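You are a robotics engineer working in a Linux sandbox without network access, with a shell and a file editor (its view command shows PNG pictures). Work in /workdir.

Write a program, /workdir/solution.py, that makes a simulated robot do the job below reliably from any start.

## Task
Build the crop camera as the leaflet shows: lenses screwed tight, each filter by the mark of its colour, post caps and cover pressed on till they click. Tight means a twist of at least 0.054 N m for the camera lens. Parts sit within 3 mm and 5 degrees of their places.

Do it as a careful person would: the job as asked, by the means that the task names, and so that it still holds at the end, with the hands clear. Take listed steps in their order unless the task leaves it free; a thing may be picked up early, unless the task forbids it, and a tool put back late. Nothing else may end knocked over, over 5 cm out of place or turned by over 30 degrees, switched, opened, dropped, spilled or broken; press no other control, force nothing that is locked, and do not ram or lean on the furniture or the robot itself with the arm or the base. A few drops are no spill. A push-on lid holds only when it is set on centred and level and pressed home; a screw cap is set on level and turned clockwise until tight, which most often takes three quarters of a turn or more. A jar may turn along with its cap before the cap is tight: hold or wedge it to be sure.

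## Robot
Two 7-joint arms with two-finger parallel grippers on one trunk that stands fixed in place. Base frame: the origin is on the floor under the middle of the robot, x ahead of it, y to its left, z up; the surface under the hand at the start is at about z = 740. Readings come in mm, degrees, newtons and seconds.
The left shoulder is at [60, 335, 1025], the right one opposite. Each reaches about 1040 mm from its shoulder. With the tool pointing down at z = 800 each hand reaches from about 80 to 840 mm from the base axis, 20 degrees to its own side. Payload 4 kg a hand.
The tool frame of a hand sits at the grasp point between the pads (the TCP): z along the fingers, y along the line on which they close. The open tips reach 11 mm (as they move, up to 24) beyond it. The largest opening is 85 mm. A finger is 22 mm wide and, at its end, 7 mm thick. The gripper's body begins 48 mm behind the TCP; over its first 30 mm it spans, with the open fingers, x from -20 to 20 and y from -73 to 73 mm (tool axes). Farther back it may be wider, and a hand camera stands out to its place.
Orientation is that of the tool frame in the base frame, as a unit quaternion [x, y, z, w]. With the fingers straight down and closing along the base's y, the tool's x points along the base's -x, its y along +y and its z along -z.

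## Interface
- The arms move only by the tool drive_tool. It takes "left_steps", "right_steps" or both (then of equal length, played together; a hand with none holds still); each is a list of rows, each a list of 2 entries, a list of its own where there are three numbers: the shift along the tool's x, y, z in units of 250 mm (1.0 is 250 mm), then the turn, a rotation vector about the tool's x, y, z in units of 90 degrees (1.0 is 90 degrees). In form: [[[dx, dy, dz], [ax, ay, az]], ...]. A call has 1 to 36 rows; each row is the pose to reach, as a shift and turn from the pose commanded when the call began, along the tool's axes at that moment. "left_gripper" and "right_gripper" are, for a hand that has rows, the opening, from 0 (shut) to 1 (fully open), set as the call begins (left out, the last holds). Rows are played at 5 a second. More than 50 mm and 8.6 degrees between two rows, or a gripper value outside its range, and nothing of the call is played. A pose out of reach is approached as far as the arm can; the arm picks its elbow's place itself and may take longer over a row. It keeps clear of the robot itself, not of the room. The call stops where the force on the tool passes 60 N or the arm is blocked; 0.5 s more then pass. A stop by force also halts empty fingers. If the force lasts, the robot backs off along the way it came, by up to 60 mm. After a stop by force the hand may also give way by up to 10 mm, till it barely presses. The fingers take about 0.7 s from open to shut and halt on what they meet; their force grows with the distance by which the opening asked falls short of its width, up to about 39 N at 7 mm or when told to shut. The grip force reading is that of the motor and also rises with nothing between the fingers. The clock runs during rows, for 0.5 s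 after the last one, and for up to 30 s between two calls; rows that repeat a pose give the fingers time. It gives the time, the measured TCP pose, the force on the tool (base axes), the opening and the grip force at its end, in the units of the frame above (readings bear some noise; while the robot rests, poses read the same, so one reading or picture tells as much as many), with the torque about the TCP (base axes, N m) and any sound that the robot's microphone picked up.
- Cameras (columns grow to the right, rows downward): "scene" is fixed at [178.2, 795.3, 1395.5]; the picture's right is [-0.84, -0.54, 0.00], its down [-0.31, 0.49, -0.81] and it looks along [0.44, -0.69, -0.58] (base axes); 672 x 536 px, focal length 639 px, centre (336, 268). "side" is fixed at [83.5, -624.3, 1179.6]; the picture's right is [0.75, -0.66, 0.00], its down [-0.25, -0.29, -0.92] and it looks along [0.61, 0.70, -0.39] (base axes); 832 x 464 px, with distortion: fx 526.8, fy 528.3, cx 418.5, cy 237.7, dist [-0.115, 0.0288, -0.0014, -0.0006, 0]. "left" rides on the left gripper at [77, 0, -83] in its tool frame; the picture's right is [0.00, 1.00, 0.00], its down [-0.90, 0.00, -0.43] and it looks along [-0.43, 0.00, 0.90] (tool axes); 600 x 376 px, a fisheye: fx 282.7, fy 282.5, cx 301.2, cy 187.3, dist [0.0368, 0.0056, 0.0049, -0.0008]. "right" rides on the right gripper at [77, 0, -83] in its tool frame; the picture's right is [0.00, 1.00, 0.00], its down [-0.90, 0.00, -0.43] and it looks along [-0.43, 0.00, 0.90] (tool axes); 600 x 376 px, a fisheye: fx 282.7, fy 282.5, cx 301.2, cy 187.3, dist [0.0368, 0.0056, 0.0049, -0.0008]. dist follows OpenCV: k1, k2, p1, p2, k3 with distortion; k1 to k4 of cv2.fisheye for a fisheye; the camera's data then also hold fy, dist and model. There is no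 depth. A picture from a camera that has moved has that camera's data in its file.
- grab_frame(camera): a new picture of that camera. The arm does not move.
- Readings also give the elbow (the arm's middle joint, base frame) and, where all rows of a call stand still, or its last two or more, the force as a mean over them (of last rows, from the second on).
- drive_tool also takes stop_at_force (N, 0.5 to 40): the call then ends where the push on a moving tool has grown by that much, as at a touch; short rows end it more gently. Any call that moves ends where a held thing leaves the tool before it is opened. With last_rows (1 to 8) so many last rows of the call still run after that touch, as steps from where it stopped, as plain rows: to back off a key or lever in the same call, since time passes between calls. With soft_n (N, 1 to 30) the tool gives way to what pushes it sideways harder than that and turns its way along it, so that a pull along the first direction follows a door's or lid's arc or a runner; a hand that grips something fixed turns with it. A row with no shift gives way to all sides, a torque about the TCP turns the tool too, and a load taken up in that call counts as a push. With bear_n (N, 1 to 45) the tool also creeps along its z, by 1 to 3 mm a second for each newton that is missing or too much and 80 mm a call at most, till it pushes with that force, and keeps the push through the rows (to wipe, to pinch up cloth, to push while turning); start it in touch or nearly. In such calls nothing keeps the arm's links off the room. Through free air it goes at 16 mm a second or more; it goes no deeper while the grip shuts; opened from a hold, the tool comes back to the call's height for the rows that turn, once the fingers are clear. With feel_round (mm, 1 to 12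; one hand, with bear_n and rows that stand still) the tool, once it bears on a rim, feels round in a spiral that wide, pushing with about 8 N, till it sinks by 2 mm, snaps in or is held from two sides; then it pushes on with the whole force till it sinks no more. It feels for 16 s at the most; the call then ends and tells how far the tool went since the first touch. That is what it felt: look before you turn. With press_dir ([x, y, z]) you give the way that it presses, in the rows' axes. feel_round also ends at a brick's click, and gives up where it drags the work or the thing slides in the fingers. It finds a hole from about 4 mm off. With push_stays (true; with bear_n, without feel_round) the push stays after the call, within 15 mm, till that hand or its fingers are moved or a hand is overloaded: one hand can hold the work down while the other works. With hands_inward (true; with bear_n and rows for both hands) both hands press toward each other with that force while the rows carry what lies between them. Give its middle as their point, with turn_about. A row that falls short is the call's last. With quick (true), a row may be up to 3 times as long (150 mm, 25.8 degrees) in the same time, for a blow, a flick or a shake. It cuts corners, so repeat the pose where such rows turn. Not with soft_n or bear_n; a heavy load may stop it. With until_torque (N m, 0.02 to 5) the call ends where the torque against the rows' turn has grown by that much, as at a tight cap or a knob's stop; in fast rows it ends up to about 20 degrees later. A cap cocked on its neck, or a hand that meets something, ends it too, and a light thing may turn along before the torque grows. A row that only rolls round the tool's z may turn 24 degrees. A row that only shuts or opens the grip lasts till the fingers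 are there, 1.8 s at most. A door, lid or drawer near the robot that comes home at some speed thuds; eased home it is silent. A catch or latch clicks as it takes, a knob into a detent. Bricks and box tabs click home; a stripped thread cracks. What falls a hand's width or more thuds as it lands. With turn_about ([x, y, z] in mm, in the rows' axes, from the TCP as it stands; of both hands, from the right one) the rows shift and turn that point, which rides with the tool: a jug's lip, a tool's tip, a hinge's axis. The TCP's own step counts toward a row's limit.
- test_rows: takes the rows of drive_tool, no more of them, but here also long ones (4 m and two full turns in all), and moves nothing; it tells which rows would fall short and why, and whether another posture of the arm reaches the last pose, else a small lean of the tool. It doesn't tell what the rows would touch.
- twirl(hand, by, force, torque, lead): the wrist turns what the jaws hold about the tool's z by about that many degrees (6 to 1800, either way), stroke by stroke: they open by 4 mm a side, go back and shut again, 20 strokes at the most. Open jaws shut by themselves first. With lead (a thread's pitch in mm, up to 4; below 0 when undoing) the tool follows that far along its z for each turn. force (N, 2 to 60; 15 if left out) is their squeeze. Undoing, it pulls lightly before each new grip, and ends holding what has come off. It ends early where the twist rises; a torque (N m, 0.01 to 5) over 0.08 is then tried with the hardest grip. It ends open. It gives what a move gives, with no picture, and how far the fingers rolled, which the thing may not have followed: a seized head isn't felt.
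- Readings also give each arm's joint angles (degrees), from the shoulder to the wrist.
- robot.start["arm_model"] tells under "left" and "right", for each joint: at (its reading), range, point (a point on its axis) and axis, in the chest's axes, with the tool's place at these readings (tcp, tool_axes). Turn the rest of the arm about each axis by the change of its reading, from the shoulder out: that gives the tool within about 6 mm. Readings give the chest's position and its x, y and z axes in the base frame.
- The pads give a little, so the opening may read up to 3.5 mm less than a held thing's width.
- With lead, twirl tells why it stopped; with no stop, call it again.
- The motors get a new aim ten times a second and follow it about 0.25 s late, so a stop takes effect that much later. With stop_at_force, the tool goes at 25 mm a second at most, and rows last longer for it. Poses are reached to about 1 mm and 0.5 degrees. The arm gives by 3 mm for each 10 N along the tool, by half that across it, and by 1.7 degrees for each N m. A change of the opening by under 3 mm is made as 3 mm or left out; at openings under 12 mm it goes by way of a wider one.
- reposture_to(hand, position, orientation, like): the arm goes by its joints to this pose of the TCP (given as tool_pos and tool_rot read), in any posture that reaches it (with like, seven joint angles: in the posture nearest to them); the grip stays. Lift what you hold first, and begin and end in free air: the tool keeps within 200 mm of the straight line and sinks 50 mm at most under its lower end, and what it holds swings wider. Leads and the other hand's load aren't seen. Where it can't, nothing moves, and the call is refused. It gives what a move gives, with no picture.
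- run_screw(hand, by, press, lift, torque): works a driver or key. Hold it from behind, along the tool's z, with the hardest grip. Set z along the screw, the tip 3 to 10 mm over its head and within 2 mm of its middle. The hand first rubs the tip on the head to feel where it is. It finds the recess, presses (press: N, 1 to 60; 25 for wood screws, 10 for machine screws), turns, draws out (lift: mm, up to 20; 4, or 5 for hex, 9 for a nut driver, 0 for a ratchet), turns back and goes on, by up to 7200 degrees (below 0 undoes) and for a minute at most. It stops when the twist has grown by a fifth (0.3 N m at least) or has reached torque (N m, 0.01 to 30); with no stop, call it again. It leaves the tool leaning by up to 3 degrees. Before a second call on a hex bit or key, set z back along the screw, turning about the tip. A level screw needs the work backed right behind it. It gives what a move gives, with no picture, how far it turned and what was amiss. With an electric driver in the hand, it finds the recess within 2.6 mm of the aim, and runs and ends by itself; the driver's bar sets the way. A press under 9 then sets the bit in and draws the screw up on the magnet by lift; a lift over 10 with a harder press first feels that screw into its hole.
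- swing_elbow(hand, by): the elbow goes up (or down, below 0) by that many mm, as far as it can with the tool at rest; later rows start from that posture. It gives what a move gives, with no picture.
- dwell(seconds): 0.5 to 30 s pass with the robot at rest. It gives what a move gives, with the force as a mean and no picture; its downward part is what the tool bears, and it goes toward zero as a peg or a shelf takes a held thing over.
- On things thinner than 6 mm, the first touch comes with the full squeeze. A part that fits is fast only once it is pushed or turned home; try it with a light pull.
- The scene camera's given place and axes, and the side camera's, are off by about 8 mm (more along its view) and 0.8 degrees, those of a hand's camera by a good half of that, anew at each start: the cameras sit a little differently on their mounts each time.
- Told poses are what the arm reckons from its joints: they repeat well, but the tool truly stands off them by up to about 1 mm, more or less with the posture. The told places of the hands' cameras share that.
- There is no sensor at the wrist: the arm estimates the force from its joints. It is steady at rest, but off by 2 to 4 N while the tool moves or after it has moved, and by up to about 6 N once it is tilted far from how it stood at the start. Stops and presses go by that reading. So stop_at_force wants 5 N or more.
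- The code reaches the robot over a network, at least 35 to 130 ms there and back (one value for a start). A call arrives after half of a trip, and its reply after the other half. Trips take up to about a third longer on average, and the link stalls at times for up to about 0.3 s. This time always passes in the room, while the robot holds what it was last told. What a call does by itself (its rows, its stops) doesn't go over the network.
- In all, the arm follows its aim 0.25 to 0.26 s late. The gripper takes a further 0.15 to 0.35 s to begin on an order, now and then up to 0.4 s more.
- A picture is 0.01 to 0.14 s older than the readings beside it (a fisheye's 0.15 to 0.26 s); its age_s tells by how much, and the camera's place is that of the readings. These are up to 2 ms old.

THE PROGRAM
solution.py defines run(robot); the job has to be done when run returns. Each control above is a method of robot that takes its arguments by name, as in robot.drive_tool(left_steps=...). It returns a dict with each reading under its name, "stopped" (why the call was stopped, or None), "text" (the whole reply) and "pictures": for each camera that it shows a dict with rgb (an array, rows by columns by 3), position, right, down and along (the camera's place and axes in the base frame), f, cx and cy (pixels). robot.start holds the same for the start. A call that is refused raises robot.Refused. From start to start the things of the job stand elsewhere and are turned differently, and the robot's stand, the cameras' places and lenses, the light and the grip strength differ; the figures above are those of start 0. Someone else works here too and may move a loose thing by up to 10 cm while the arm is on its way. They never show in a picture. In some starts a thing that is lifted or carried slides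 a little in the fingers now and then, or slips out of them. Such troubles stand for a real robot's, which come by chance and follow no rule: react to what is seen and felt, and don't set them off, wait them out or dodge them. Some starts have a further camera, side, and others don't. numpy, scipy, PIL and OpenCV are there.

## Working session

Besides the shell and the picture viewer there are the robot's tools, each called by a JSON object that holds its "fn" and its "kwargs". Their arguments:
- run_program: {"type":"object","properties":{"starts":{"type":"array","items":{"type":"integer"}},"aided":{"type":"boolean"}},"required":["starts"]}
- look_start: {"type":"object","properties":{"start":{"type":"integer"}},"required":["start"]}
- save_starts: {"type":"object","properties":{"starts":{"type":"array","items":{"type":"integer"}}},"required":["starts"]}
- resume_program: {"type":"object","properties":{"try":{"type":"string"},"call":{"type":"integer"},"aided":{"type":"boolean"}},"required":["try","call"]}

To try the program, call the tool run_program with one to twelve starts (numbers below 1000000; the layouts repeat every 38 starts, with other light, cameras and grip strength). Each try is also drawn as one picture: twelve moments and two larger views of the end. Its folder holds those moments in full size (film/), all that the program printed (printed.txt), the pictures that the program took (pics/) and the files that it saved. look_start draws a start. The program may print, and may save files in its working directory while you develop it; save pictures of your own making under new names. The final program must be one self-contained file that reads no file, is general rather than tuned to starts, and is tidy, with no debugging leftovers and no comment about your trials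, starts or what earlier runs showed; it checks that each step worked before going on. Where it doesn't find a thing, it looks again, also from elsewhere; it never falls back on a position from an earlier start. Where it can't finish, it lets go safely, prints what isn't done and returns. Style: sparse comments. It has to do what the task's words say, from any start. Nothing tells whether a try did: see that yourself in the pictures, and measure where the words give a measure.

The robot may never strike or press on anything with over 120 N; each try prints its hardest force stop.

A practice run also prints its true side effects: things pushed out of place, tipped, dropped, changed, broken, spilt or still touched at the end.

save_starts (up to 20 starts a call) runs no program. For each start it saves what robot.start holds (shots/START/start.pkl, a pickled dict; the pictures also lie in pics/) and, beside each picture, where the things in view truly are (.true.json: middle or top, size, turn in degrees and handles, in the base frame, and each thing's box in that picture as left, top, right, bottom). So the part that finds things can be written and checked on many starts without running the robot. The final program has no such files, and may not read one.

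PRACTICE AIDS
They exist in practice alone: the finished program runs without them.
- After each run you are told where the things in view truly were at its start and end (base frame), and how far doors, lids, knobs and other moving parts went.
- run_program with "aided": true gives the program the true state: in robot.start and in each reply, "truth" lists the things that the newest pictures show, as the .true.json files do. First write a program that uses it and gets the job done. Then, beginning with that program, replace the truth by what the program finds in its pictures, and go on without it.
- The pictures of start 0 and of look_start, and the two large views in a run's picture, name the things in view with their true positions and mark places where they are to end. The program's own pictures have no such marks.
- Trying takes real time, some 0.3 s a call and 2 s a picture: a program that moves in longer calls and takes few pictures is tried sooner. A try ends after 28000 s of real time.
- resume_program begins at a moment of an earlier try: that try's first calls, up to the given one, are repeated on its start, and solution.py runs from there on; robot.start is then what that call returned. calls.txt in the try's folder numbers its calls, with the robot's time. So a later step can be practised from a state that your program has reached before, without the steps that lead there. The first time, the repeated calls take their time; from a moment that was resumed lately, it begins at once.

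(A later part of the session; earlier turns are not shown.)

```bash
cd /workdir; for r in runs/019_*; do echo == $r; tail -1 $r/log.txt | sed -e "s/TROUBLE //g" -e "s/; the commanded pose is now the measured one//g" -e "s/'//g" | cut -c1-1100; done
```

```text
== runs/019_start12
END sim 1508 real 2150 cpu 190 elbow 970 [#38 DROP board, #96 DROP post cap, #102 no way to take the post cap, #118 no way to take the post cap, #138 no way to take the post cap, #138 SKIPPED post cap, #152 DROP post cap, #216 DROP lens, #255 DROP lens, #277 DETOUR lens, #313 DETOUR lens, #325 DROP lens, #346 DETOUR lens, #371 the lens is not where it was, #372 no way to take the lens, #389 the lens is not found, #405 the lens is not found, #405 SKIPPED lens, #419 DROP green filter, #459 DROP red filter, #480 DETOUR red filter, #516 DROP purple filter, #558 DROP yellow filter, #594 DETOUR yellow filter, #618 UNSURE, #620 UNSURE, #622 UNSURE, #626 the yellow filter does not sit in its place, #652 UNSURE, #654 UNSURE, #656 UNSURE, #660 the yellow filter does not sit in its place, #698 UNSURE, #700 UNSURE, #702 UNSURE, #706 the yellow filter does not sit in its place, #706 SKIPPED yellow filter, #720 DROP cover, #763 the cover does not go in, #769 DETOUR cover]
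== runs/019_start13
END sim 1394 real 2529 cpu 142 elbow 963 [#39 DROP board, #95 DROP post cap, #143 DETOUR post cap, #162 DROP post cap, #212 the post cap does not go in, #219 DETOUR post cap, #266 DROP lens, #313 DETOUR lens, #325 DROP lens, #347 DETOUR lens, #384 DETOUR lens, #396 DROP lens, #441 DETOUR lens, #455 DROP lens, #478 DETOUR lens, #499 UNSURE, #516 DROP green filter, #537 DETOUR green filter, #570 DROP red filter, #609 DROP purple filter, #631 DETOUR purple filter, #685 DROP yellow filter, #747 the cover does not click, #761 the cover does not click, #775 the cover does not click, #775 SKIPPED cover]
== runs/019_start17
END sim 1501 real 1726 cpu 208 elbow 960 [#55 left arm: stopped in row 6 (left hand): the held thing left the tool, #91 DROP post cap, #135 DROP post cap, #158 DETOUR post cap, #199 DROP lens, #239 DETOUR lens, #252 DROP lens, #275 DETOUR lens, #310 DETOUR lens, #322 DROP lens, #336 the lens is not where it was, #361 the lens is not where it was, #376 the lens is not found, #376 SKIPPED lens, #392 the lens is not found, #408 the lens is not found, #424 the lens is not found, #440 the lens is not found, #440 SKIPPED lens, #454 DROP green filter, #498 the green filter does not go in, #505 DETOUR green filter, #538 DROP red filter, #554 right arm: stopped in row 11 (right hand): the held thing left the tool, #575 DETOUR red filter, #592 DETOUR red filter, #609 DETOUR red filter, #625 DETOUR red filter, #625 no grip is found that brings the red filter to its place, #659 DETOUR red filter, #668 right arm: stopped in row 7 (right hand): the held thing left the tool, #668 SKIPPED red filter, #687 DROP purple filter, #707 the purple filter is not found, #723 the purple filter is not found, #
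== runs/019_start19
END sim 1503 real 2306 cpu 158 elbow 916 [#38 DROP board, #95 DROP post cap, #139 DROP post cap, #160 DETOUR post cap, #203 DROP lens, #215 the lens is not where it was, #265 DROP lens, #305 DROP lens, #346 DROP lens, #369 DETOUR lens, #402 DROP green filter, #408 no way to take the green filter, #462 DROP red filter, #485 DETOUR red filter, #524 the red filter does not go in, #532 DETOUR red filter, #538 the red filter is not where it was, #570 DETOUR red filter, #587 DETOUR red filter, #622 DROP purple filter, #669 the purple filter does not go in, #677 DETOUR purple filter, #696 DETOUR purple filter, #735 DROP yellow filter]
== runs/019_start26
END sim 1191 real 1635 cpu 132 elbow 893 [#78 DROP post cap, #124 DROP post cap, #171 DROP lens, #210 cannot get over the lens, #224 DROP lens, #245 DETOUR lens, #279 DETOUR lens, #291 DROP lens, #312 DETOUR lens, #331 no way to take the lens, #347 no way to take the lens, #363 no way to take the lens, #379 no way to take the lens, #379 SKIPPED lens, #393 DROP green filter, #414 DETOUR green filter, #447 DROP red filter, #463 left arm: stopped in row 15 (left hand): the held thing left the tool, #484 DETOUR red filter, #519 DROP purple filter, #541 DETOUR purple filter, #571 the yellow filter is not where it was, #585 DROP yellow filter, #646 the cover does not click, #660 the cover does not click, #674 the cover does not click, #674 SKIPPED cover]
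== runs/019_start29
END sim 1504 real 1858 cpu 177 elbow 913 [#34 the board is not where it was, #86 DROP post cap, #124 the post cap is not where it was, #131 the post cap is not where it was, #146 DROP post cap, #207 DROP lens, #242 the lens is not where it was, #273 DETOUR lens, #286 DROP lens, #323 UNSURE, #326 UNSURE, #328 UNSURE, #332 the lens does not sit in its place, #361 DETOUR lens, #400 the lens does not go in, #400 SKIPPED lens, #407 DETOUR lens, #419 DROP lens, #455 DETOUR lens, #476 no way to take the lens, #493 the lens is not found, #509 the lens is not found, #525 the lens is not found, #525 SKIPPED lens, #539 DROP green filter, #545 no way to take the green filter, #563 left arm: out of reach, #581 left arm: out of reach, #581 SKIPPED green filter, #594 DROP red filter, #614 the red filter is not found, #630 the red filter is not found, #646 the red filter is not found, #646 SKIPPED red filter, #659 DROP purple filter, #680 DETOUR purple filter, #730 DROP yellow filter, #751 the yellow filter is not found, #767 the yellow filter is not found]
== runs/019_start7
END sim 1500 real 1967 cpu 171 elbow 1009 [#75 DROP post cap, #88 the fingers do not get down round the post cap, #98 the fingers do not get down round the post cap, #158 DETOUR post cap, #177 DROP post cap, #186 no way to take the post cap, #203 the post cap is not found, #219 the post cap is not found, #219 SKIPPED post cap, #232 DROP lens, #276 the lens does not go in, #283 DETOUR lens, #323 the lens does not go in, #330 DETOUR lens, #350 the lens is not where it was, #350 SKIPPED lens, #359 the lens is not where it was, #372 DROP lens, #384 the lens is not where it was, #431 DROP lens, #475 the lens does not go in, #483 DETOUR lens, #506 UNSURE, #509 no way to take the lens, #526 no way to take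 the lens, #558 DETOUR lens, #570 DROP lens, #622 DROP green filter, #644 DETOUR green filter, #667 UNSURE, #676 the red filter is not where it was, #689 DROP red filter, #729 DROP purple filter, #750 DETOUR purple filter]
== runs/019_start9
END sim 1500 real 2260 cpu 162 elbow 922 [#80 DROP post cap, #111 UNSURE, #133 DROP post cap, #154 DETOUR post cap, #197 DROP lens, #237 DROP lens, #258 DETOUR lens, #296 DETOUR lens, #336 the lens does not go in, #343 DETOUR lens, #383 the lens does not go in, #390 DETOUR lens, #442 the lens does not go in, #442 SKIPPED lens, #449 DETOUR lens, #461 DROP lens, #495 the lens is not where it was, #527 DETOUR lens, #539 DROP lens, #560 DETOUR lens, #589 the green filter is not where it was, #591 right arm: out of reach, #594 right arm: out of reach, #612 right arm: out of reach, #612 SKIPPED green filter, #625 DROP red filter, #647 DETOUR red filter, #671 right arm: out of reach, #674 right arm: out of reach, #677 right arm: out of reach, #695 right arm: out of reach, #695 SKIPPED purple filter, #698 right arm: out of reach, #701 right arm: out of reach, #703 right arm: out of reach, #720 right arm: out of reach, #720 SKIPPED yellow filter, #734 DROP cover, #739 no way to take the cover]
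```

```bash
cd /workdir && ls && wc -l src/* && cat tools/build.py && cat src/z_dev.py
```

```text
exp
pics
runs
shots
solution.py
src
start0
tools
v
  283 src/a_geom.py
  172 src/b_vision.py
  329 src/c_find.py
  258 src/d_arm.py
  189 src/e_plan.py
  488 src/f_job.py
  159 src/z_dev.py
 1878 total
import sys,glob
final='final' in sys.argv
s=''.join(open(f).read() for f in sorted(glob.glob('/workdir/src/[a-y]_*.py')))
if final: s=''.join(l for l in s.splitlines(True) if not l.rstrip().endswith('# dev'))
else:
    s+=open('/workdir/src/z_dev.py').read()
    for a in sys.argv[1:]:
        import re;s=re.sub(r'(?m)^%s = .*$'%a.split('=')[0],a.replace('=',' = ',1),s)
compile(s,'solution.py','exec')
open('/workdir/solution.py','w').write(s)
print(len(s.splitlines()),'lines')


# ---- development logging
import pickle, time, traceback, os
np.set_printoptions(precision=1, suppress=True, linewidth=220)
_D = dict(n=0, shots=[], truth=[], draws=[], t=0, log=None, job=None, events=[])


LIMIT = 1700
DROPS = False


def _log(*a):
    if _D["log"] is None:
        _D["log"] = open("log.txt", "w")
    print(*a, file=_D["log"], flush=True)


def _f(v, k=1):
    return ",".join("%.*f" % (k, a) for a in np.ravel(v))


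def _thing(th):
    key = {"board": "board", "lens mount": "mount", "cover": "cover", "post cap": "cap", "lens": "camera lens", "jig": "back"}.get(
        th.shape.name, "filter" if "filter" in th.shape.name else "??")
    c = apply(th.pose, np.array([0, 0, 4.7 if th.shape is BOARD else 18 if th.shape is JIG else 0]))
    ts = sorted([t for t in _D["truth"] if key in t["name"]], key=lambda t: norm(c - t["centre"]))
    s = "<%s q%.2f %s t%.0f y%.0f" % (th.shape.name, th.quality, _f(c), angle(th.pose[:3, 2], Z),
                                     heading(-th.pose[:, 2] if th.shape.round else th.pose[:, 0]))
    if ts:
        s += " | ERR %s t%d y%d" % (_f(c - ts[0]["centre"]), ts[0]["tilt"], ts[0]["yaw"])
    return s + ">"


def _fmt(a):
    if isinstance(a, Thing):
        return _thing(a)
    if isinstance(a, np.ndarray) and a.shape == (4, 4):
        return "[%s yaw %.0f tilt %.0f roll %.0f]" % (_f(spot(a)), yaw_of(a), angle(a[:3, 2], -Z), np.degrees(np.arcsin(a[2, 1])))
    if isinstance(a, np.ndarray):
        return _f(a, 2)
    return "%.2f" % a if isinstance(a, float) else str(a)


def note(*a, views=None, draw=None, others=()):
    if a:
        _log("   ", ("\n      " if a[0] == "stock" else " ").join(_fmt(x) for x in a), "S%d" % (len(_D["shots"]) - 1) if views else "")
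        if a[0] in ("TROUBLE", "UNSURE", "DETOUR"):
            _D["events"].append("#%d %s" % (_D["n"], " ".join(a)))
    draw = draw or [x for x in a if isinstance(x, Thing)]
    if (views or a[:1] == ("stock",)) and draw:
        pack = lambda ts: [(t.shape.name, t.pose.copy(), t.quality) for t in ts]
        _D["draws"].append(dict(shot=len(_D["shots"]) - 1, tag=a[0] if a else "work", things=pack(draw),
                                others=pack([o for o in (others or _D["job"].things()) if o not in draw])))


_call = Arm.call


def _logged(self, name, **kw):
    _D["n"] += 1
    try:
        r = _call(self, name, **kw)
    except Trouble as e:
        _log("#%d" % _D["n"], self.side[0], name, "REFUSED", e)
        raise
    _D["t"] = r["time"]
    if r["time"] > LIMIT:
        raise RuntimeError("time limit")
    extra = [l.split("; the commanded")[0].replace("the force on the tool changed by as much as was asked", "force") for l in r["text"].split("\n")
             if not any(k in l for k in ("_tool_pos", "_tool_rot", "_force:", "_torque:", "_opening:", "joint angles", "_elbow", "chest ",
                                         "mean force", "finger_force", "allow a turn", "time:", "truth", "so far"))]
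    _D["low"] = min(_D.get("low", 9999), self.elbow[2])
    who = [f.name for f in traceback.extract_stack()[:-1] if f.name not in ("drive", "call", "play")][-2:]
    _log("#%d %.0fs" % (_D["n"], r["time"]), self.side[0], "/".join(who), len(kw.get(self.side + "_steps", [])), _fmt(self.pose), "F", _f(self.force, 0),
         "op", self.opening, "q %s e%.0f" % (_f(self.joints, 0), self.elbow[2]) if who[-1] in ("travel", "spin") else "",
         "T%.2f" % r[self.side + "_torque"][2] if who[-1] == "spin" or name == "twirl" else "", extra or "")
    return r


def _look(self):
    _D["n"] += 1
    r = self.robot.grab_frame(camera=self.side)
    tr = r.get("truth") or []
    names = [(t["name"], np.array(t["centre"])) for t in tr]
    _D["truth"] = tr
    _D["shots"].append(dict(pic=r["pictures"][self.side], p=spot(self.pose), R=self.pose[:3, :3], op=self.opening, q=self.joints,
                            truth=tr, hand=self.side, off=self.offset, n=_D["n"], tag=traceback.extract_stack()[-2].name))
    return View(r["pictures"][self.side], self.pose, self.opening, self.offset)


Arm.call = _logged
Arm.look = _look
_init = Job.__init__


def _job_init(self, robot):
    _init(self, robot)
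    _D["job"] = self


Job.__init__ = _job_init
_run = run
_drive, _fit_part = Arm.drive, Job.fit_part


def _dropping(self, poses, opening=None, **options):
    names = [f.name for f in traceback.extract_stack()]
    if _D.get("drop") and self.load and names[-3:-1] == ["line_up", "travel"] and "put_down" not in names:
        left = norm(spot(np.array(poses)) - spot(poses[-1]))
        k = int(np.argmax(left <= _D.pop("drop")))
        if k > 1:
            _drive(self, poses[:k - 1])
        _drive(self, poses[max(k - 1, 0):k + 2], self.opening + 15)
        self.grip(0)
        raise Trouble("DROP " + self.load.shape.name)
    return _drive(self, poses, opening, **options)


def _fit_dropping(self, shape, place):
    rng = _D.setdefault("rng", np.random.default_rng(int(abs(self.frame[:2, 3].sum() * 1000))))
    if rng.random() < (DROPS[0] if shape.round else DROPS[1]):
        _D["drop"] = rng.uniform(1, 70)
    return _fit_part(self, shape, place)


def _collect(self, todo):
    self.persist(self.get_bearings, 4)
    steps = [(BOARD, 0), (MOUNT, 0)] + [(CAP, p) for p in POSTS] + [(LENS, p) for p in PORTS] + list(zip(FILTERS.values(), PORTS)) + [(COVER, 0)]
    persist = self.persist
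    self.persist = lambda step, tries: persist(step, min(tries, 4))
    for shape, place in steps:
        try:
            part = self.fit_part(shape, place)
            if shape in (CAP, COVER):
                self.press_home(part)
        except Trouble as e:
            note("TROUBLE", "SKIPPED " + shape.name)
            if shape in (BOARD, MOUNT):
                return
            self.recover()


if DROPS:
    Arm.drive, Job.fit_part, Job.build = _dropping, _fit_dropping, _collect


def run(robot):
    t0 = time.time()
    try:
        _run(robot)
    except Exception:
        _log(traceback.format_exc())
        print(traceback.format_exc()[-600:])
    finally:
        for s in _D["shots"]:
            s["pic"] = dict(s["pic"], rgb=cv2.imencode(".png", s["pic"]["rgb"])[1])
        pickle.dump(dict(shots=_D["shots"], draws=_D["draws"]), open("shots.pkl", "wb"))
        _log("END sim %.0f real %.0f cpu %.0f elbow %.0f" % (_D["t"], time.time() - t0, time.process_time(), _D.get("low", 0)), _D["events"])
```

```bash
cd /workdir && cat src/a_geom.py src/b_vision.py
```

```text
"""Builds the crop camera: board, lens mount, post caps, lenses, filters, cover.

Lengths are in mm and angles in degrees; a pose is a 4 x 4 matrix in the base frame.
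"""
from collections import namedtuple
from functools import lru_cache
from itertools import permutations, product

import cv2
import numpy as np
from scipy.optimize import least_squares
from scipy.spatial import ConvexHull
from scipy.spatial.transform import Rotation

TABLE = 740.0
X, Y, Z = np.eye(3)


class Trouble(Exception):
    """A step did not work out."""


# ---------------------------------------------------------------- poses

def shift(*offset):
    pose = np.eye(4)
    pose[:3, 3] = np.hstack(offset)
    return pose


def turn(vector):
    pose = np.eye(4)
    pose[:3, :3] = cv2.Rodrigues(np.radians(np.asarray(vector, float)))[0]
    return pose


def turn_of(pose):
    return Rotation.from_matrix(pose[:3, :3]).as_rotvec(degrees=True)


def spot(pose):
    return pose[..., :3, 3]


def at(position, pose):
    pose = pose.copy()
    pose[..., :3, 3] = position
    return pose


def inverse(pose):
    return np.linalg.inv(pose)


def apply(pose, points):
    return points @ np.swapaxes(pose[..., :3, :3], -1, -2) + (
        spot(pose) if pose.ndim == 2 else spot(pose)[:, None])


def norm(vectors):
    return np.linalg.norm(vectors, axis=-1)


def unit(vectors):
    return vectors / (norm(vectors)[..., None] + 1e-12)


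def heading(vectors):
    return np.degrees(np.arctan2(vectors[..., 1], vectors[..., 0]))


def angle(a, b):
    return np.degrees(np.arccos(np.clip((unit(a) * unit(b)).sum(-1), -1, 1)))


def wrap(degrees):
    return (degrees + 180) % 360 - 180


def swing(a, b):
    """The shortest turn that takes direction a to direction b."""
    return turn(unit(np.cross(a, b)) * angle(a, b))


def down(yaw, pitch=0.0, roll=0.0):
    """Tool pointing down; a positive pitch raises the side of the camera."""
    return turn(Z * yaw) @ turn(X * roll) @ turn(Y * (pitch + 180))


# ---------------------------------------------------------------- shapes

BLUE, DARK, GREY, WHITE, WOOD, GREEN, RED, PURPLE, YELLOW, ORANGE, OTHER = (1 << i for i in range(11))
ANY = (1 << 11) - 1
UNSEEN = 0

Prism = namedtuple("Prism", "x y half_x half_y bottom top corner tint")


def box(length, width, bottom, top, tint, x=0.0, y=0.0, corner=1.0):
    return Prism(x, y, length / 2, width / 2, bottom, top, corner, tint)


def rod(diameter, bottom, top, tint, x=0.0, y=0.0):
    return box(diameter, diameter, bottom, top, tint, x, y, diameter / 2)


def support(prism, normals):
    core = np.array([prism.half_x, prism.half_y]) - prism.corner
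    return np.array(prism[:2]) + np.sign(normals) * core + normals * prism.corner


@lru_cache(None)
def rim(prism, step):
    """Points round a prism and their outward normals."""
    if prism.corner == prism.half_x:
        count = 4 * max(3, round(prism.corner * 3 / step))
        angles = (np.arange(count) + 0.5) * 2 * np.pi / count
        normals = np.c_[np.cos(angles), np.sin(angles)]
        return support(prism, normals), normals
    half = np.array([prism.half_x, prism.half_y])
    points, normals = [], []
    for normal in np.array([[1.0, 0], [0, 1], [-1, 0], [0, -1]]):
        along = np.abs(normal[::-1]) * (half - prism.corner - step / 8)
        count = max(3, round(2 * norm(along) / step))
        points.append(prism[:2] + normal * half + np.linspace(-1, 1, count)[:, None] * along)
        normals.append(np.tile(normal, (count, 1)))
    return np.vstack(points), np.vstack(normals)


def lifted(points, height):
    return np.c_[points, np.broadcast_to(height, len(points))]


class Shape:
    """Upright prisms in a part's own frame. Marks are flat patches on its top faces."""

    def __init__(self, name, solids, marks=(), step=5.0, creases=False, tint=None):
        self.name, self.solids, self.marks = name, solids, marks
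        self.step, self.creases = step, creases
        self.table = np.array(solids, float)
        self.tint = tint or solids[0].tint
        self.length, self.width = 2 * self.table[:, 2:4].max(0)
        self.round = solids[0].corner == solids[0].half_x
        self.bottom, self.top = self.table[:, 4].min(), self.table[:, 5].max()
        self.hull = np.vstack([lifted(rim(s, 6.0)[0], z) for s in solids for z in (s.bottom, s.top)])
        self.radius = norm(self.hull).max()
        self.cloud = np.vstack([self.surface(s) for s in solids])

    @staticmethod
    def surface(prism, step=1.5):
        span = lambda a, b: np.linspace(a, b, int((b - a) / step) + 2)
        grid = np.dstack(np.meshgrid(span(-prism.half_x, prism.half_x), span(-prism.half_y, prism.half_y)))
        beyond = np.abs(grid) - [prism.half_x, prism.half_y] + prism.corner
        face = grid[norm(np.maximum(beyond, 0)) <= prism.corner] + prism[:2]
        wall = [lifted(rim(prism, step)[0], z) for z in span(prism.bottom, prism.top)]
        return np.vstack([lifted(face, prism.bottom), lifted(face, prism.top)] + wall)

    def edges(self, eye):
        """Outline as seen from eye, as rows of point, tangent, outward direction and tint."""
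        rows = [np.zeros((0, 10))]

        def add(points, height, normals, rise, tint):
            tangents = lifted(normals[:, ::-1] * [-1, 1], 0)
            rows.append(np.c_[lifted(points, height), tangents, lifted(normals, rise), np.full(len(points), tint)])

        for solid in (s for s in self.solids if s.tint):
            points, normals = rim(solid, self.step)
            facing = ((eye[:2] - points) * normals).sum(1) > 0
            for height, rise in ((solid.top, 1), (solid.bottom, -1)):
                seen = (eye[2] - height) * rise > 0
                outline = facing != seen
                add(points[outline], height, normals[outline], rise, solid.tint)
                if seen and self.creases:
                    add(points[facing], height, normals[facing], 0, ANY)
            heights = np.arange(solid.bottom + 1.5, solid.top - 1, self.step * 0.6)
            for side in (1, -1) if facing.any() else ():
                point = np.array(solid[:2])
                for _ in range(3):
                    normal = unit(point - eye[:2])[::-1] * [-side, side]
                    point = support(solid, normal)
                rows.append(np.array([[*point, z, *Z, *normal, 0, solid.tint] for z in heights]).reshape(-1, 10))
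        for mark in (m for m in self.marks if eye[2] > m.top):
            add(rim(mark, self.step)[0], mark.top, rim(mark, self.step)[1], 0, mark.tint)
        return np.vstack(rows)

    def entries(self, eye, points):
        """How far beyond each point its line of sight enters each solid (inf: it misses)."""
        x, y, half_x, half_y, bottom, top, corner, _ = self.table.T
        rays = unit(points - eye)[:, None] + 1e-9
        ends = (np.array([[x - half_x, y - half_y, bottom], [x + half_x, y + half_y, top]]).transpose(0, 2, 1)
                - eye)[:, None] / rays
        near, far = ends.min(0).max(2), ends.max(0).min(2)
        offset, flat = eye[:2] - np.c_[x, y], rays[..., :2]
        a, b = (flat ** 2).sum(2), (flat * offset).sum(2)
        root = np.sqrt(np.maximum(b * b - a * ((offset ** 2).sum(1) - corner ** 2), 0))
        near = np.where(corner == half_x, np.maximum(near, (-b - root) / a), near)
        far = np.where(corner == half_x, np.minimum(far, (-b + root) / a), far)
        return np.where((near < far) & (far > 0), near - norm(points - eye)[:, None], np.inf)


PORTS = (-57, -19, 19, 57)
POSTS = (-86, 86)
BANDS = {"green": GREEN, "red": RED, "purple": PURPLE, "yellow": YELLOW}
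BRASS = WOOD | YELLOW | ORANGE
RUDDY = WOOD | RED | ORANGE
BLACK = DARK | GREY
PALE = WHITE | GREY

JIG = Shape(
    "jig",
    [box(269.3, 109.4, -9, 0, WOOD)]
    + [box(38, 11, 0, 6, UNSEEN, x, y) for x in (-68, 68) for y in (-33, 33)]
    + [box(11, 48, 0, 6, UNSEEN, x) for x in (-109.5, 109.5)],
    [rod(5.7, 0, 1.5, PALE | BLUE | DARK, x, y) for x in (-124, 124) for y in (-44, 44)], 7.0)
BACK = Shape(
    "camera back",
    [box(206, 54, 0, 8, PALE | BLUE | DARK, corner=2), box(200, 48, 8, 11, UNSEEN)]
    + [rod(10, 11, 16, BRASS, x) for x in POSTS] + [rod(5, 16, 37, UNSEEN, x) for x in POSTS]
    + [rod(8, 11, 16, BRASS, x, y) for x in (-38, 38) for y in (-18, 18)] + [rod(3, 16, 20, UNSEEN, 38, -18)],
    step=6.0)
BOARD = Shape(
    "board",
    [box(188, 44, -0.8, 0.8, GREEN)] + [box(18, 7, 0.8, 10.2, PALE, 0, y, 0.2) for y in (-18.5, 18.5)]
    + [box(14, 6, 0.8, 2.5, UNSEEN, x, 18) for x in PORTS],
    [rod(6, 0, 0.8, ANY, x) for x in POSTS] + [box(8, 8, 0, 1.6, PALE, x, corner=0.2) for x in PORTS])
MOUNT = Shape(
    "lens mount", [box(188, 26, -5, 5, BLACK, corner=2)],
    [rod(12.5, 0, 5, ANY, x) for x in PORTS] + [rod(6, 0, 5, ANY, x) for x in POSTS], creases=True)
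COVER = Shape(
    "cover", [box(206, 54, -21.5, 21.5, PALE)], [rod(20, 0, 21.5, ANY, x) for x in PORTS], 6.0, True)
CAP = Shape("post cap", [rod(13.4, -7, 5, RUDDY), rod(15, 1.5, 7, RUDDY)], (), 3.0, True, ORANGE)
LENS = Shape(
    "lens", [rod(17.7, -5.5, 11.5, BLACK), rod(11, -11.5, -5.5, BLACK | WHITE)], [rod(12, 0, 11.5, ANY)], 3.0, True)
FILTERS = {tint: Shape(name + " filter", [rod(25, -6, 6, tint)], [rod(14, 0, 6, ANY)], 4.0, True)
           for name, tint in BANDS.items()}
RACK_HOLES = (-67.5, -22.5, 22.5, 67.5)
RACK = Shape("rack", [box(190, 36, -10, 0, PALE, corner=3)], [rod(12.5, 0, 0, ANY, x) for x in RACK_HOLES], 7.0)
TRAY = Shape("tray", [box(155, 146, -4, 0, WOOD)] + [box(10, 146, 0, 8, WOOD, x) for x in (-72.5, 72.5)], (), 8.0, True)
LEAFLET = Shape("leaflet", [box(420, 297, -3, 0, PALE, y=148.5)], step=12.0)
LEAN = 61


class Thing:
    def __init__(self, shape, pose, quality=0.0):
        self.shape, self.pose, self.quality = shape, pose, quality
        self.handled = False

    def moved(self, motion):
        return Thing(self.shape, motion @ self.pose, self.quality)

    @property
    def position(self):
        return spot(self.pose)

    @property
    def hull(self):
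        return apply(self.pose, self.shape.hull)

    def near(self, other, gap):
        return norm(self.position - other.position) < self.shape.radius + other.shape.radius + gap


def resting(shape, xy, attitude, floor=TABLE):
    return Thing(shape, at((*xy, floor - apply(at(0, attitude), shape.hull)[:, 2].min()), attitude))


def fingertip(opening):
    """How far the fingertips reach beyond the TCP."""
    return np.sqrt(57.5 ** 2 - (opening / 2 - 5.5) ** 2) - 33.3


def finger_blocks(opening):
    """Corners of the convex blocks that make up the fingers, in the tool frame."""
    gap, tip = opening / 2, fingertip(opening)
    profiles = (
        (11, ((gap, tip), (gap + 7, tip), (gap + 7, tip - 39), (gap, tip - 39))),
        (8, ((gap + 7, tip - 7), (gap + 12, tip - 8), (gap + 17, tip - 42), (gap + 2, tip - 42))),
        (19.5, ((gap + 1, tip - 47), (gap + 8, tip - 43), (gap + 14, tip - 47), (20, -88), (4, -88))),
        (13.5, ((gap + 5, tip - 43), (gap + 25, tip - 45), (gap + 32, tip - 49),
                (64 + gap * 0.25, -75 - gap * 0.4), (50, -105), (10, -100))),
        (38, ((0, -72), (30, -72), (38, -90), (0, -90))))
    return [np.array([(x, side * y, z) for x in (-half, half) for y, z in profile])
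            for half, profile in profiles for side in (-1, 1)]


# ---------------------------------------------------------------- pictures

CAMERA = shift(77, 0, -83) @ turn(Z * 90) @ turn(X * -25.5)


def project(lens, points):
    """Fisheye projection of points given in the camera frame."""
    radius = np.hypot(points[..., 0], points[..., 1]) + 1e-9
    theta = np.minimum(np.arctan2(radius, points[..., 2]), 1.6)
    scale = theta * np.polyval([*lens["dist"][::-1], 1], theta ** 2) / radius
    return points[..., :2] * scale[..., None] * (lens["f"], lens["fy"]) + (lens["cx"], lens["cy"])


def silhouette(lens, points, mask):
    chords = points[:, None] + (np.roll(points, len(points) // 3, 0) - points)[:, None] * [[0], [1 / 3], [2 / 3]]
    outline = cv2.convexHull(np.round(project(lens, chords.reshape(-1, 3)) * 4).astype(np.int32))
    return cv2.fillConvexPoly(mask, outline, 1, shift=2)


def blind_area(lens, opening, offset):
    """The pixels that show the fingers or lie outside the image circle."""
    rows, columns = lens["rgb"].shape[:2]
    mask = cv2.circle(np.ones((rows, columns), np.uint8), (columns // 2, rows // 2), 312, 0, -1)
    for block in finger_blocks(opening):
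        silhouette(lens, apply(inverse(CAMERA @ offset), block), mask)
    return mask


def chroma(rgb):
    level = rgb.mean(2)
    a = (rgb[..., 0] - rgb[..., 1]) / (level + 10)
    b = (rgb[..., 2] - (rgb[..., 0] + rgb[..., 1]) / 2) / (level + 10)
    return level, np.hypot(a, b), np.degrees(np.arctan2(b, a))


def classify(rgb):
    level, strength, hue = chroma(rgb)
    within = lambda low, high, least: ((hue - low) % 360 < high - low) & (strength > least) & (level > 28)
    rules = (
        (within(150, 225, 0.25), GREEN), (within(35, 92, 0.33), PURPLE), (within(-35, 0, 0.4), RED),
        (within(-58, -35, 0.56), ORANGE), (within(-100, -58, 0.56), YELLOW), (within(-100, -30, 0.17), WOOD),
        (level < 48, DARK), (within(92, 150, 0.3) & (level > 58), BLUE), (within(92, 150, 0.2) & (level > 95), BLUE),
        (level > 122, WHITE), (strength < 0.5, GREY))
    return np.select(*zip(*rules), OTHER).astype(np.uint16)


def sample(image, pixels, smooth=False):
    grid = pixels.reshape(len(pixels), -1, 2).astype(np.float32)
    values = cv2.remap(image, grid, None, cv2.INTER_LINEAR if smooth else cv2.INTER_NEAREST)
    return values.reshape(pixels.shape[:-1] + image.shape[2:])


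class View:
    """A hand camera's picture, balanced so that the table always has the same colour."""

    def __init__(self, picture, tool, opening, offset):
        self.picture, self.opening = picture, opening
        axes = Rotation.from_matrix(np.array([picture["right"], picture["down"], picture["along"]]).T)
        self.tool = at(spot(tool), turn(axes.as_rotvec(degrees=True)) @ inverse(CAMERA))
        self.told = self.tool @ CAMERA
        self.pose = self.told @ offset
        blind = cv2.dilate(blind_area(picture, opening, offset), np.ones((3, 3))) > 0
        rgb = cv2.GaussianBlur(picture["rgb"].astype(np.float32), (0, 0), 0.7)
        level, strength, hue = chroma(rgb)
        table = (hue > 100) & (hue < 150) & (strength > 0.15) & (level > 55) & ~blind
        if table.sum() > 2000:
            rgb *= np.float32([90, 120, 150]) / np.median(rgb[table], 0)
        self.rgb = rgb
        self.labels = np.where(blind, UNSEEN, classify(rgb)).astype(np.uint16)

    def pixels(self, points):
        return project(self.picture, apply(inverse(self.pose), points))

    def share_seen(self, thing):
        return (sample(self.labels, self.pixels(thing.hull)) != UNSEEN).mean()

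    def labels_without(self, things):
        mask = np.zeros(self.labels.shape, np.uint8)
        for thing in things:
            silhouette(self.picture, apply(inverse(self.pose), thing.hull), mask)
        return np.where(cv2.dilate(mask, np.ones((3, 3))), UNSEEN, self.labels).astype(np.uint16)

    def outline(self, things, others):
        """The edges of things that should show in this picture."""
        eye, parts = spot(self.pose), []
        for thing in things:
            rows = thing.shape.edges(apply(inverse(thing.pose), eye))
            rows[:, :9] = (rows[:, :9].reshape(-1, 3) @ thing.pose[:3, :3].T).reshape(-1, 9)
            parts.append(rows + np.r_[thing.position, np.zeros(7)])
        rows = np.vstack(parts)
        tints = rows[:, 9].astype(np.uint16)
        probes = rows[:, :3] + 0.3 * rows[:, 6:9]
        keep = sample(self.labels, self.pixels(probes)) != UNSEEN
        for thing in (*things, *others):
            local = inverse(thing.pose)
            depth = thing.shape.entries(apply(local, eye), apply(local, probes))
            keep &= depth.min(1) > -1.2
            if thing in things:
                alike = tints[:, None] == thing.shape.table[:, 7]
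                keep &= ~(alike & np.isfinite(depth)).any(1)
        return rows[keep, :3], rows[keep, 3:6], rows[keep, 6:9], tints[keep]

    def find_edges(self, points, tangents, outward, tints, reach, nudge=0):
        """Looks across each expected edge for the real one: normals, offsets (px), found."""
        pixels = self.pixels(points)
        along = unit(self.pixels(points + 0.1 * tangents) - pixels)
        normals = along[:, ::-1] * [-1, 1]
        normals *= np.sign(((self.pixels(points + 0.1 * outward) - pixels) * normals).sum(1))[:, None]
        steps = np.arange(-round(2 * reach) - 5, round(2 * reach) + 6) / 2
        line = (pixels + nudge)[:, None] + steps[:, None] * normals[:, None]
        profile = sum(sample(self.rgb, line + k * along[:, None], True) for k in (-1, 0, 1)) / 3
        contrast = norm(profile[:, 4:-2] - profile[:, 2:-4])
        labels = sample(self.labels, line)
        member = (labels & tints[:, None]) > 0
        inside, outside = member[:, :-6] | member[:, 1:-5], member[:, 6:] & member[:, 5:-1]
        fitting = inside & (~outside | (tints == ANY)[:, None]) & (labels[:, 6:] != UNSEEN)
        steps = steps[3:-3]
        peak = (contrast >= np.roll(contrast, 1, 1)) & (contrast >= np.roll(contrast, -1, 1))
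        merit = contrast * peak * np.where(fitting, 1, 0.25) * (1 - 0.6 * (steps / steps[-1]) ** 2)
        row, best = np.arange(len(points)), merit[:, 1:-1].argmax(1) + 1
        a, b, c = (contrast[row, best + k] for k in (-1, 0, 1))
        offsets = steps[best] + 0.25 * np.clip((a - c) / np.minimum(a - 2 * b + c, -1e-6), -1, 1)
        trust = np.where(fitting[row, best], 1, 0.3) * peak[row, best] * np.clip((b - 3) / 8, 0, 1)
        return normals, offsets, trust


Fit = namedtuple("Fit", "motion quality count information")


def fit(things, views, slack, others=(), reach=5.0, axes=np.eye(3)):
    """Moves things together onto the edges in the pictures.

    slack is the doubt about their pose: three shifts and three turns along axes. Further unknowns are how far
    outlines seem to swell in the light at hand, and how many pixels each picture is out of line with the first.
    """
    others = [other for other in others if other not in things and other.near(things[0], 40)]
    pivot = shift(things[0].position)
    prior = np.diag(1 / np.square([*slack, 0.3, 0.01, 0.01] + [0.6, 0.6] * (len(views) - 1)))
    state, motion = np.zeros(len(prior)), np.eye(4)
    for span in reach * np.array([1, 0.7, 0.45, 0.25, 0.1, 0.1]):
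        moved = [thing.moved(motion) for thing in things]
        rows = [np.zeros((0, len(state) + 3))]
        for view, nudge, which in zip(views, state[7:].reshape(-1, 2), np.eye(len(views))):
            points, tangents, outward, tints = view.outline(moved, others)
            if len(points):
                width = max(1.5, span * view.picture["f"] / np.median(norm(points - spot(view.pose))))
                normals, offsets, trust = view.find_edges(points, tangents, outward, tints, width, nudge)
                slope = np.stack([((view.pixels(points + 0.1 * e) - view.pixels(points - 0.1 * e)) * normals).sum(1)
                                  for e in (X, Y, Z)], 1) / 0.2
                lever = np.radians(np.cross(points - moved[0].position, slope))
                swell = tints != ANY
                rows.append(np.c_[slope @ axes, lever @ axes, swell, np.kron(which, normals),
                                  offsets - swell * state[6], trust, np.full(len(points), width)])
        rows = np.vstack(rows)
        jacobian, (offsets, trust, width) = rows[:, :-3], rows[:, -3:].T
        step = np.zeros(len(state))
        for scale in (1, 0.6, 0.4, 0.4):
            weight = 2 * trust / (1 + ((offsets - jacobian @ step) / (scale * width)) ** 2) ** 2
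            information = jacobian.T @ (jacobian * weight[:, None])
            step = np.linalg.solve(information + prior, jacobian.T @ (weight * offsets) - prior @ state)
        state += step
        motion = shift(axes @ state[:3]) @ pivot @ turn(axes @ state[3:6]) @ inverse(pivot)
    undue_swell = state[6] - np.clip(state[6], -0.5, 0.5)
    agreement = trust * np.exp(-0.5 * ((offsets - jacobian @ step + undue_swell * jacobian[:, 6]) / 0.7) ** 2)
    return Fit(motion, agreement.sum() / (len(rows) + 6), len(rows), information[:7, :7])


def refine(thing, views, slack, others=(), reach=5.0, axes=np.eye(3)):
    result = fit([thing], views, slack, others, reach, axes)
    return Thing(thing.shape, result.motion @ thing.pose, result.quality)
```

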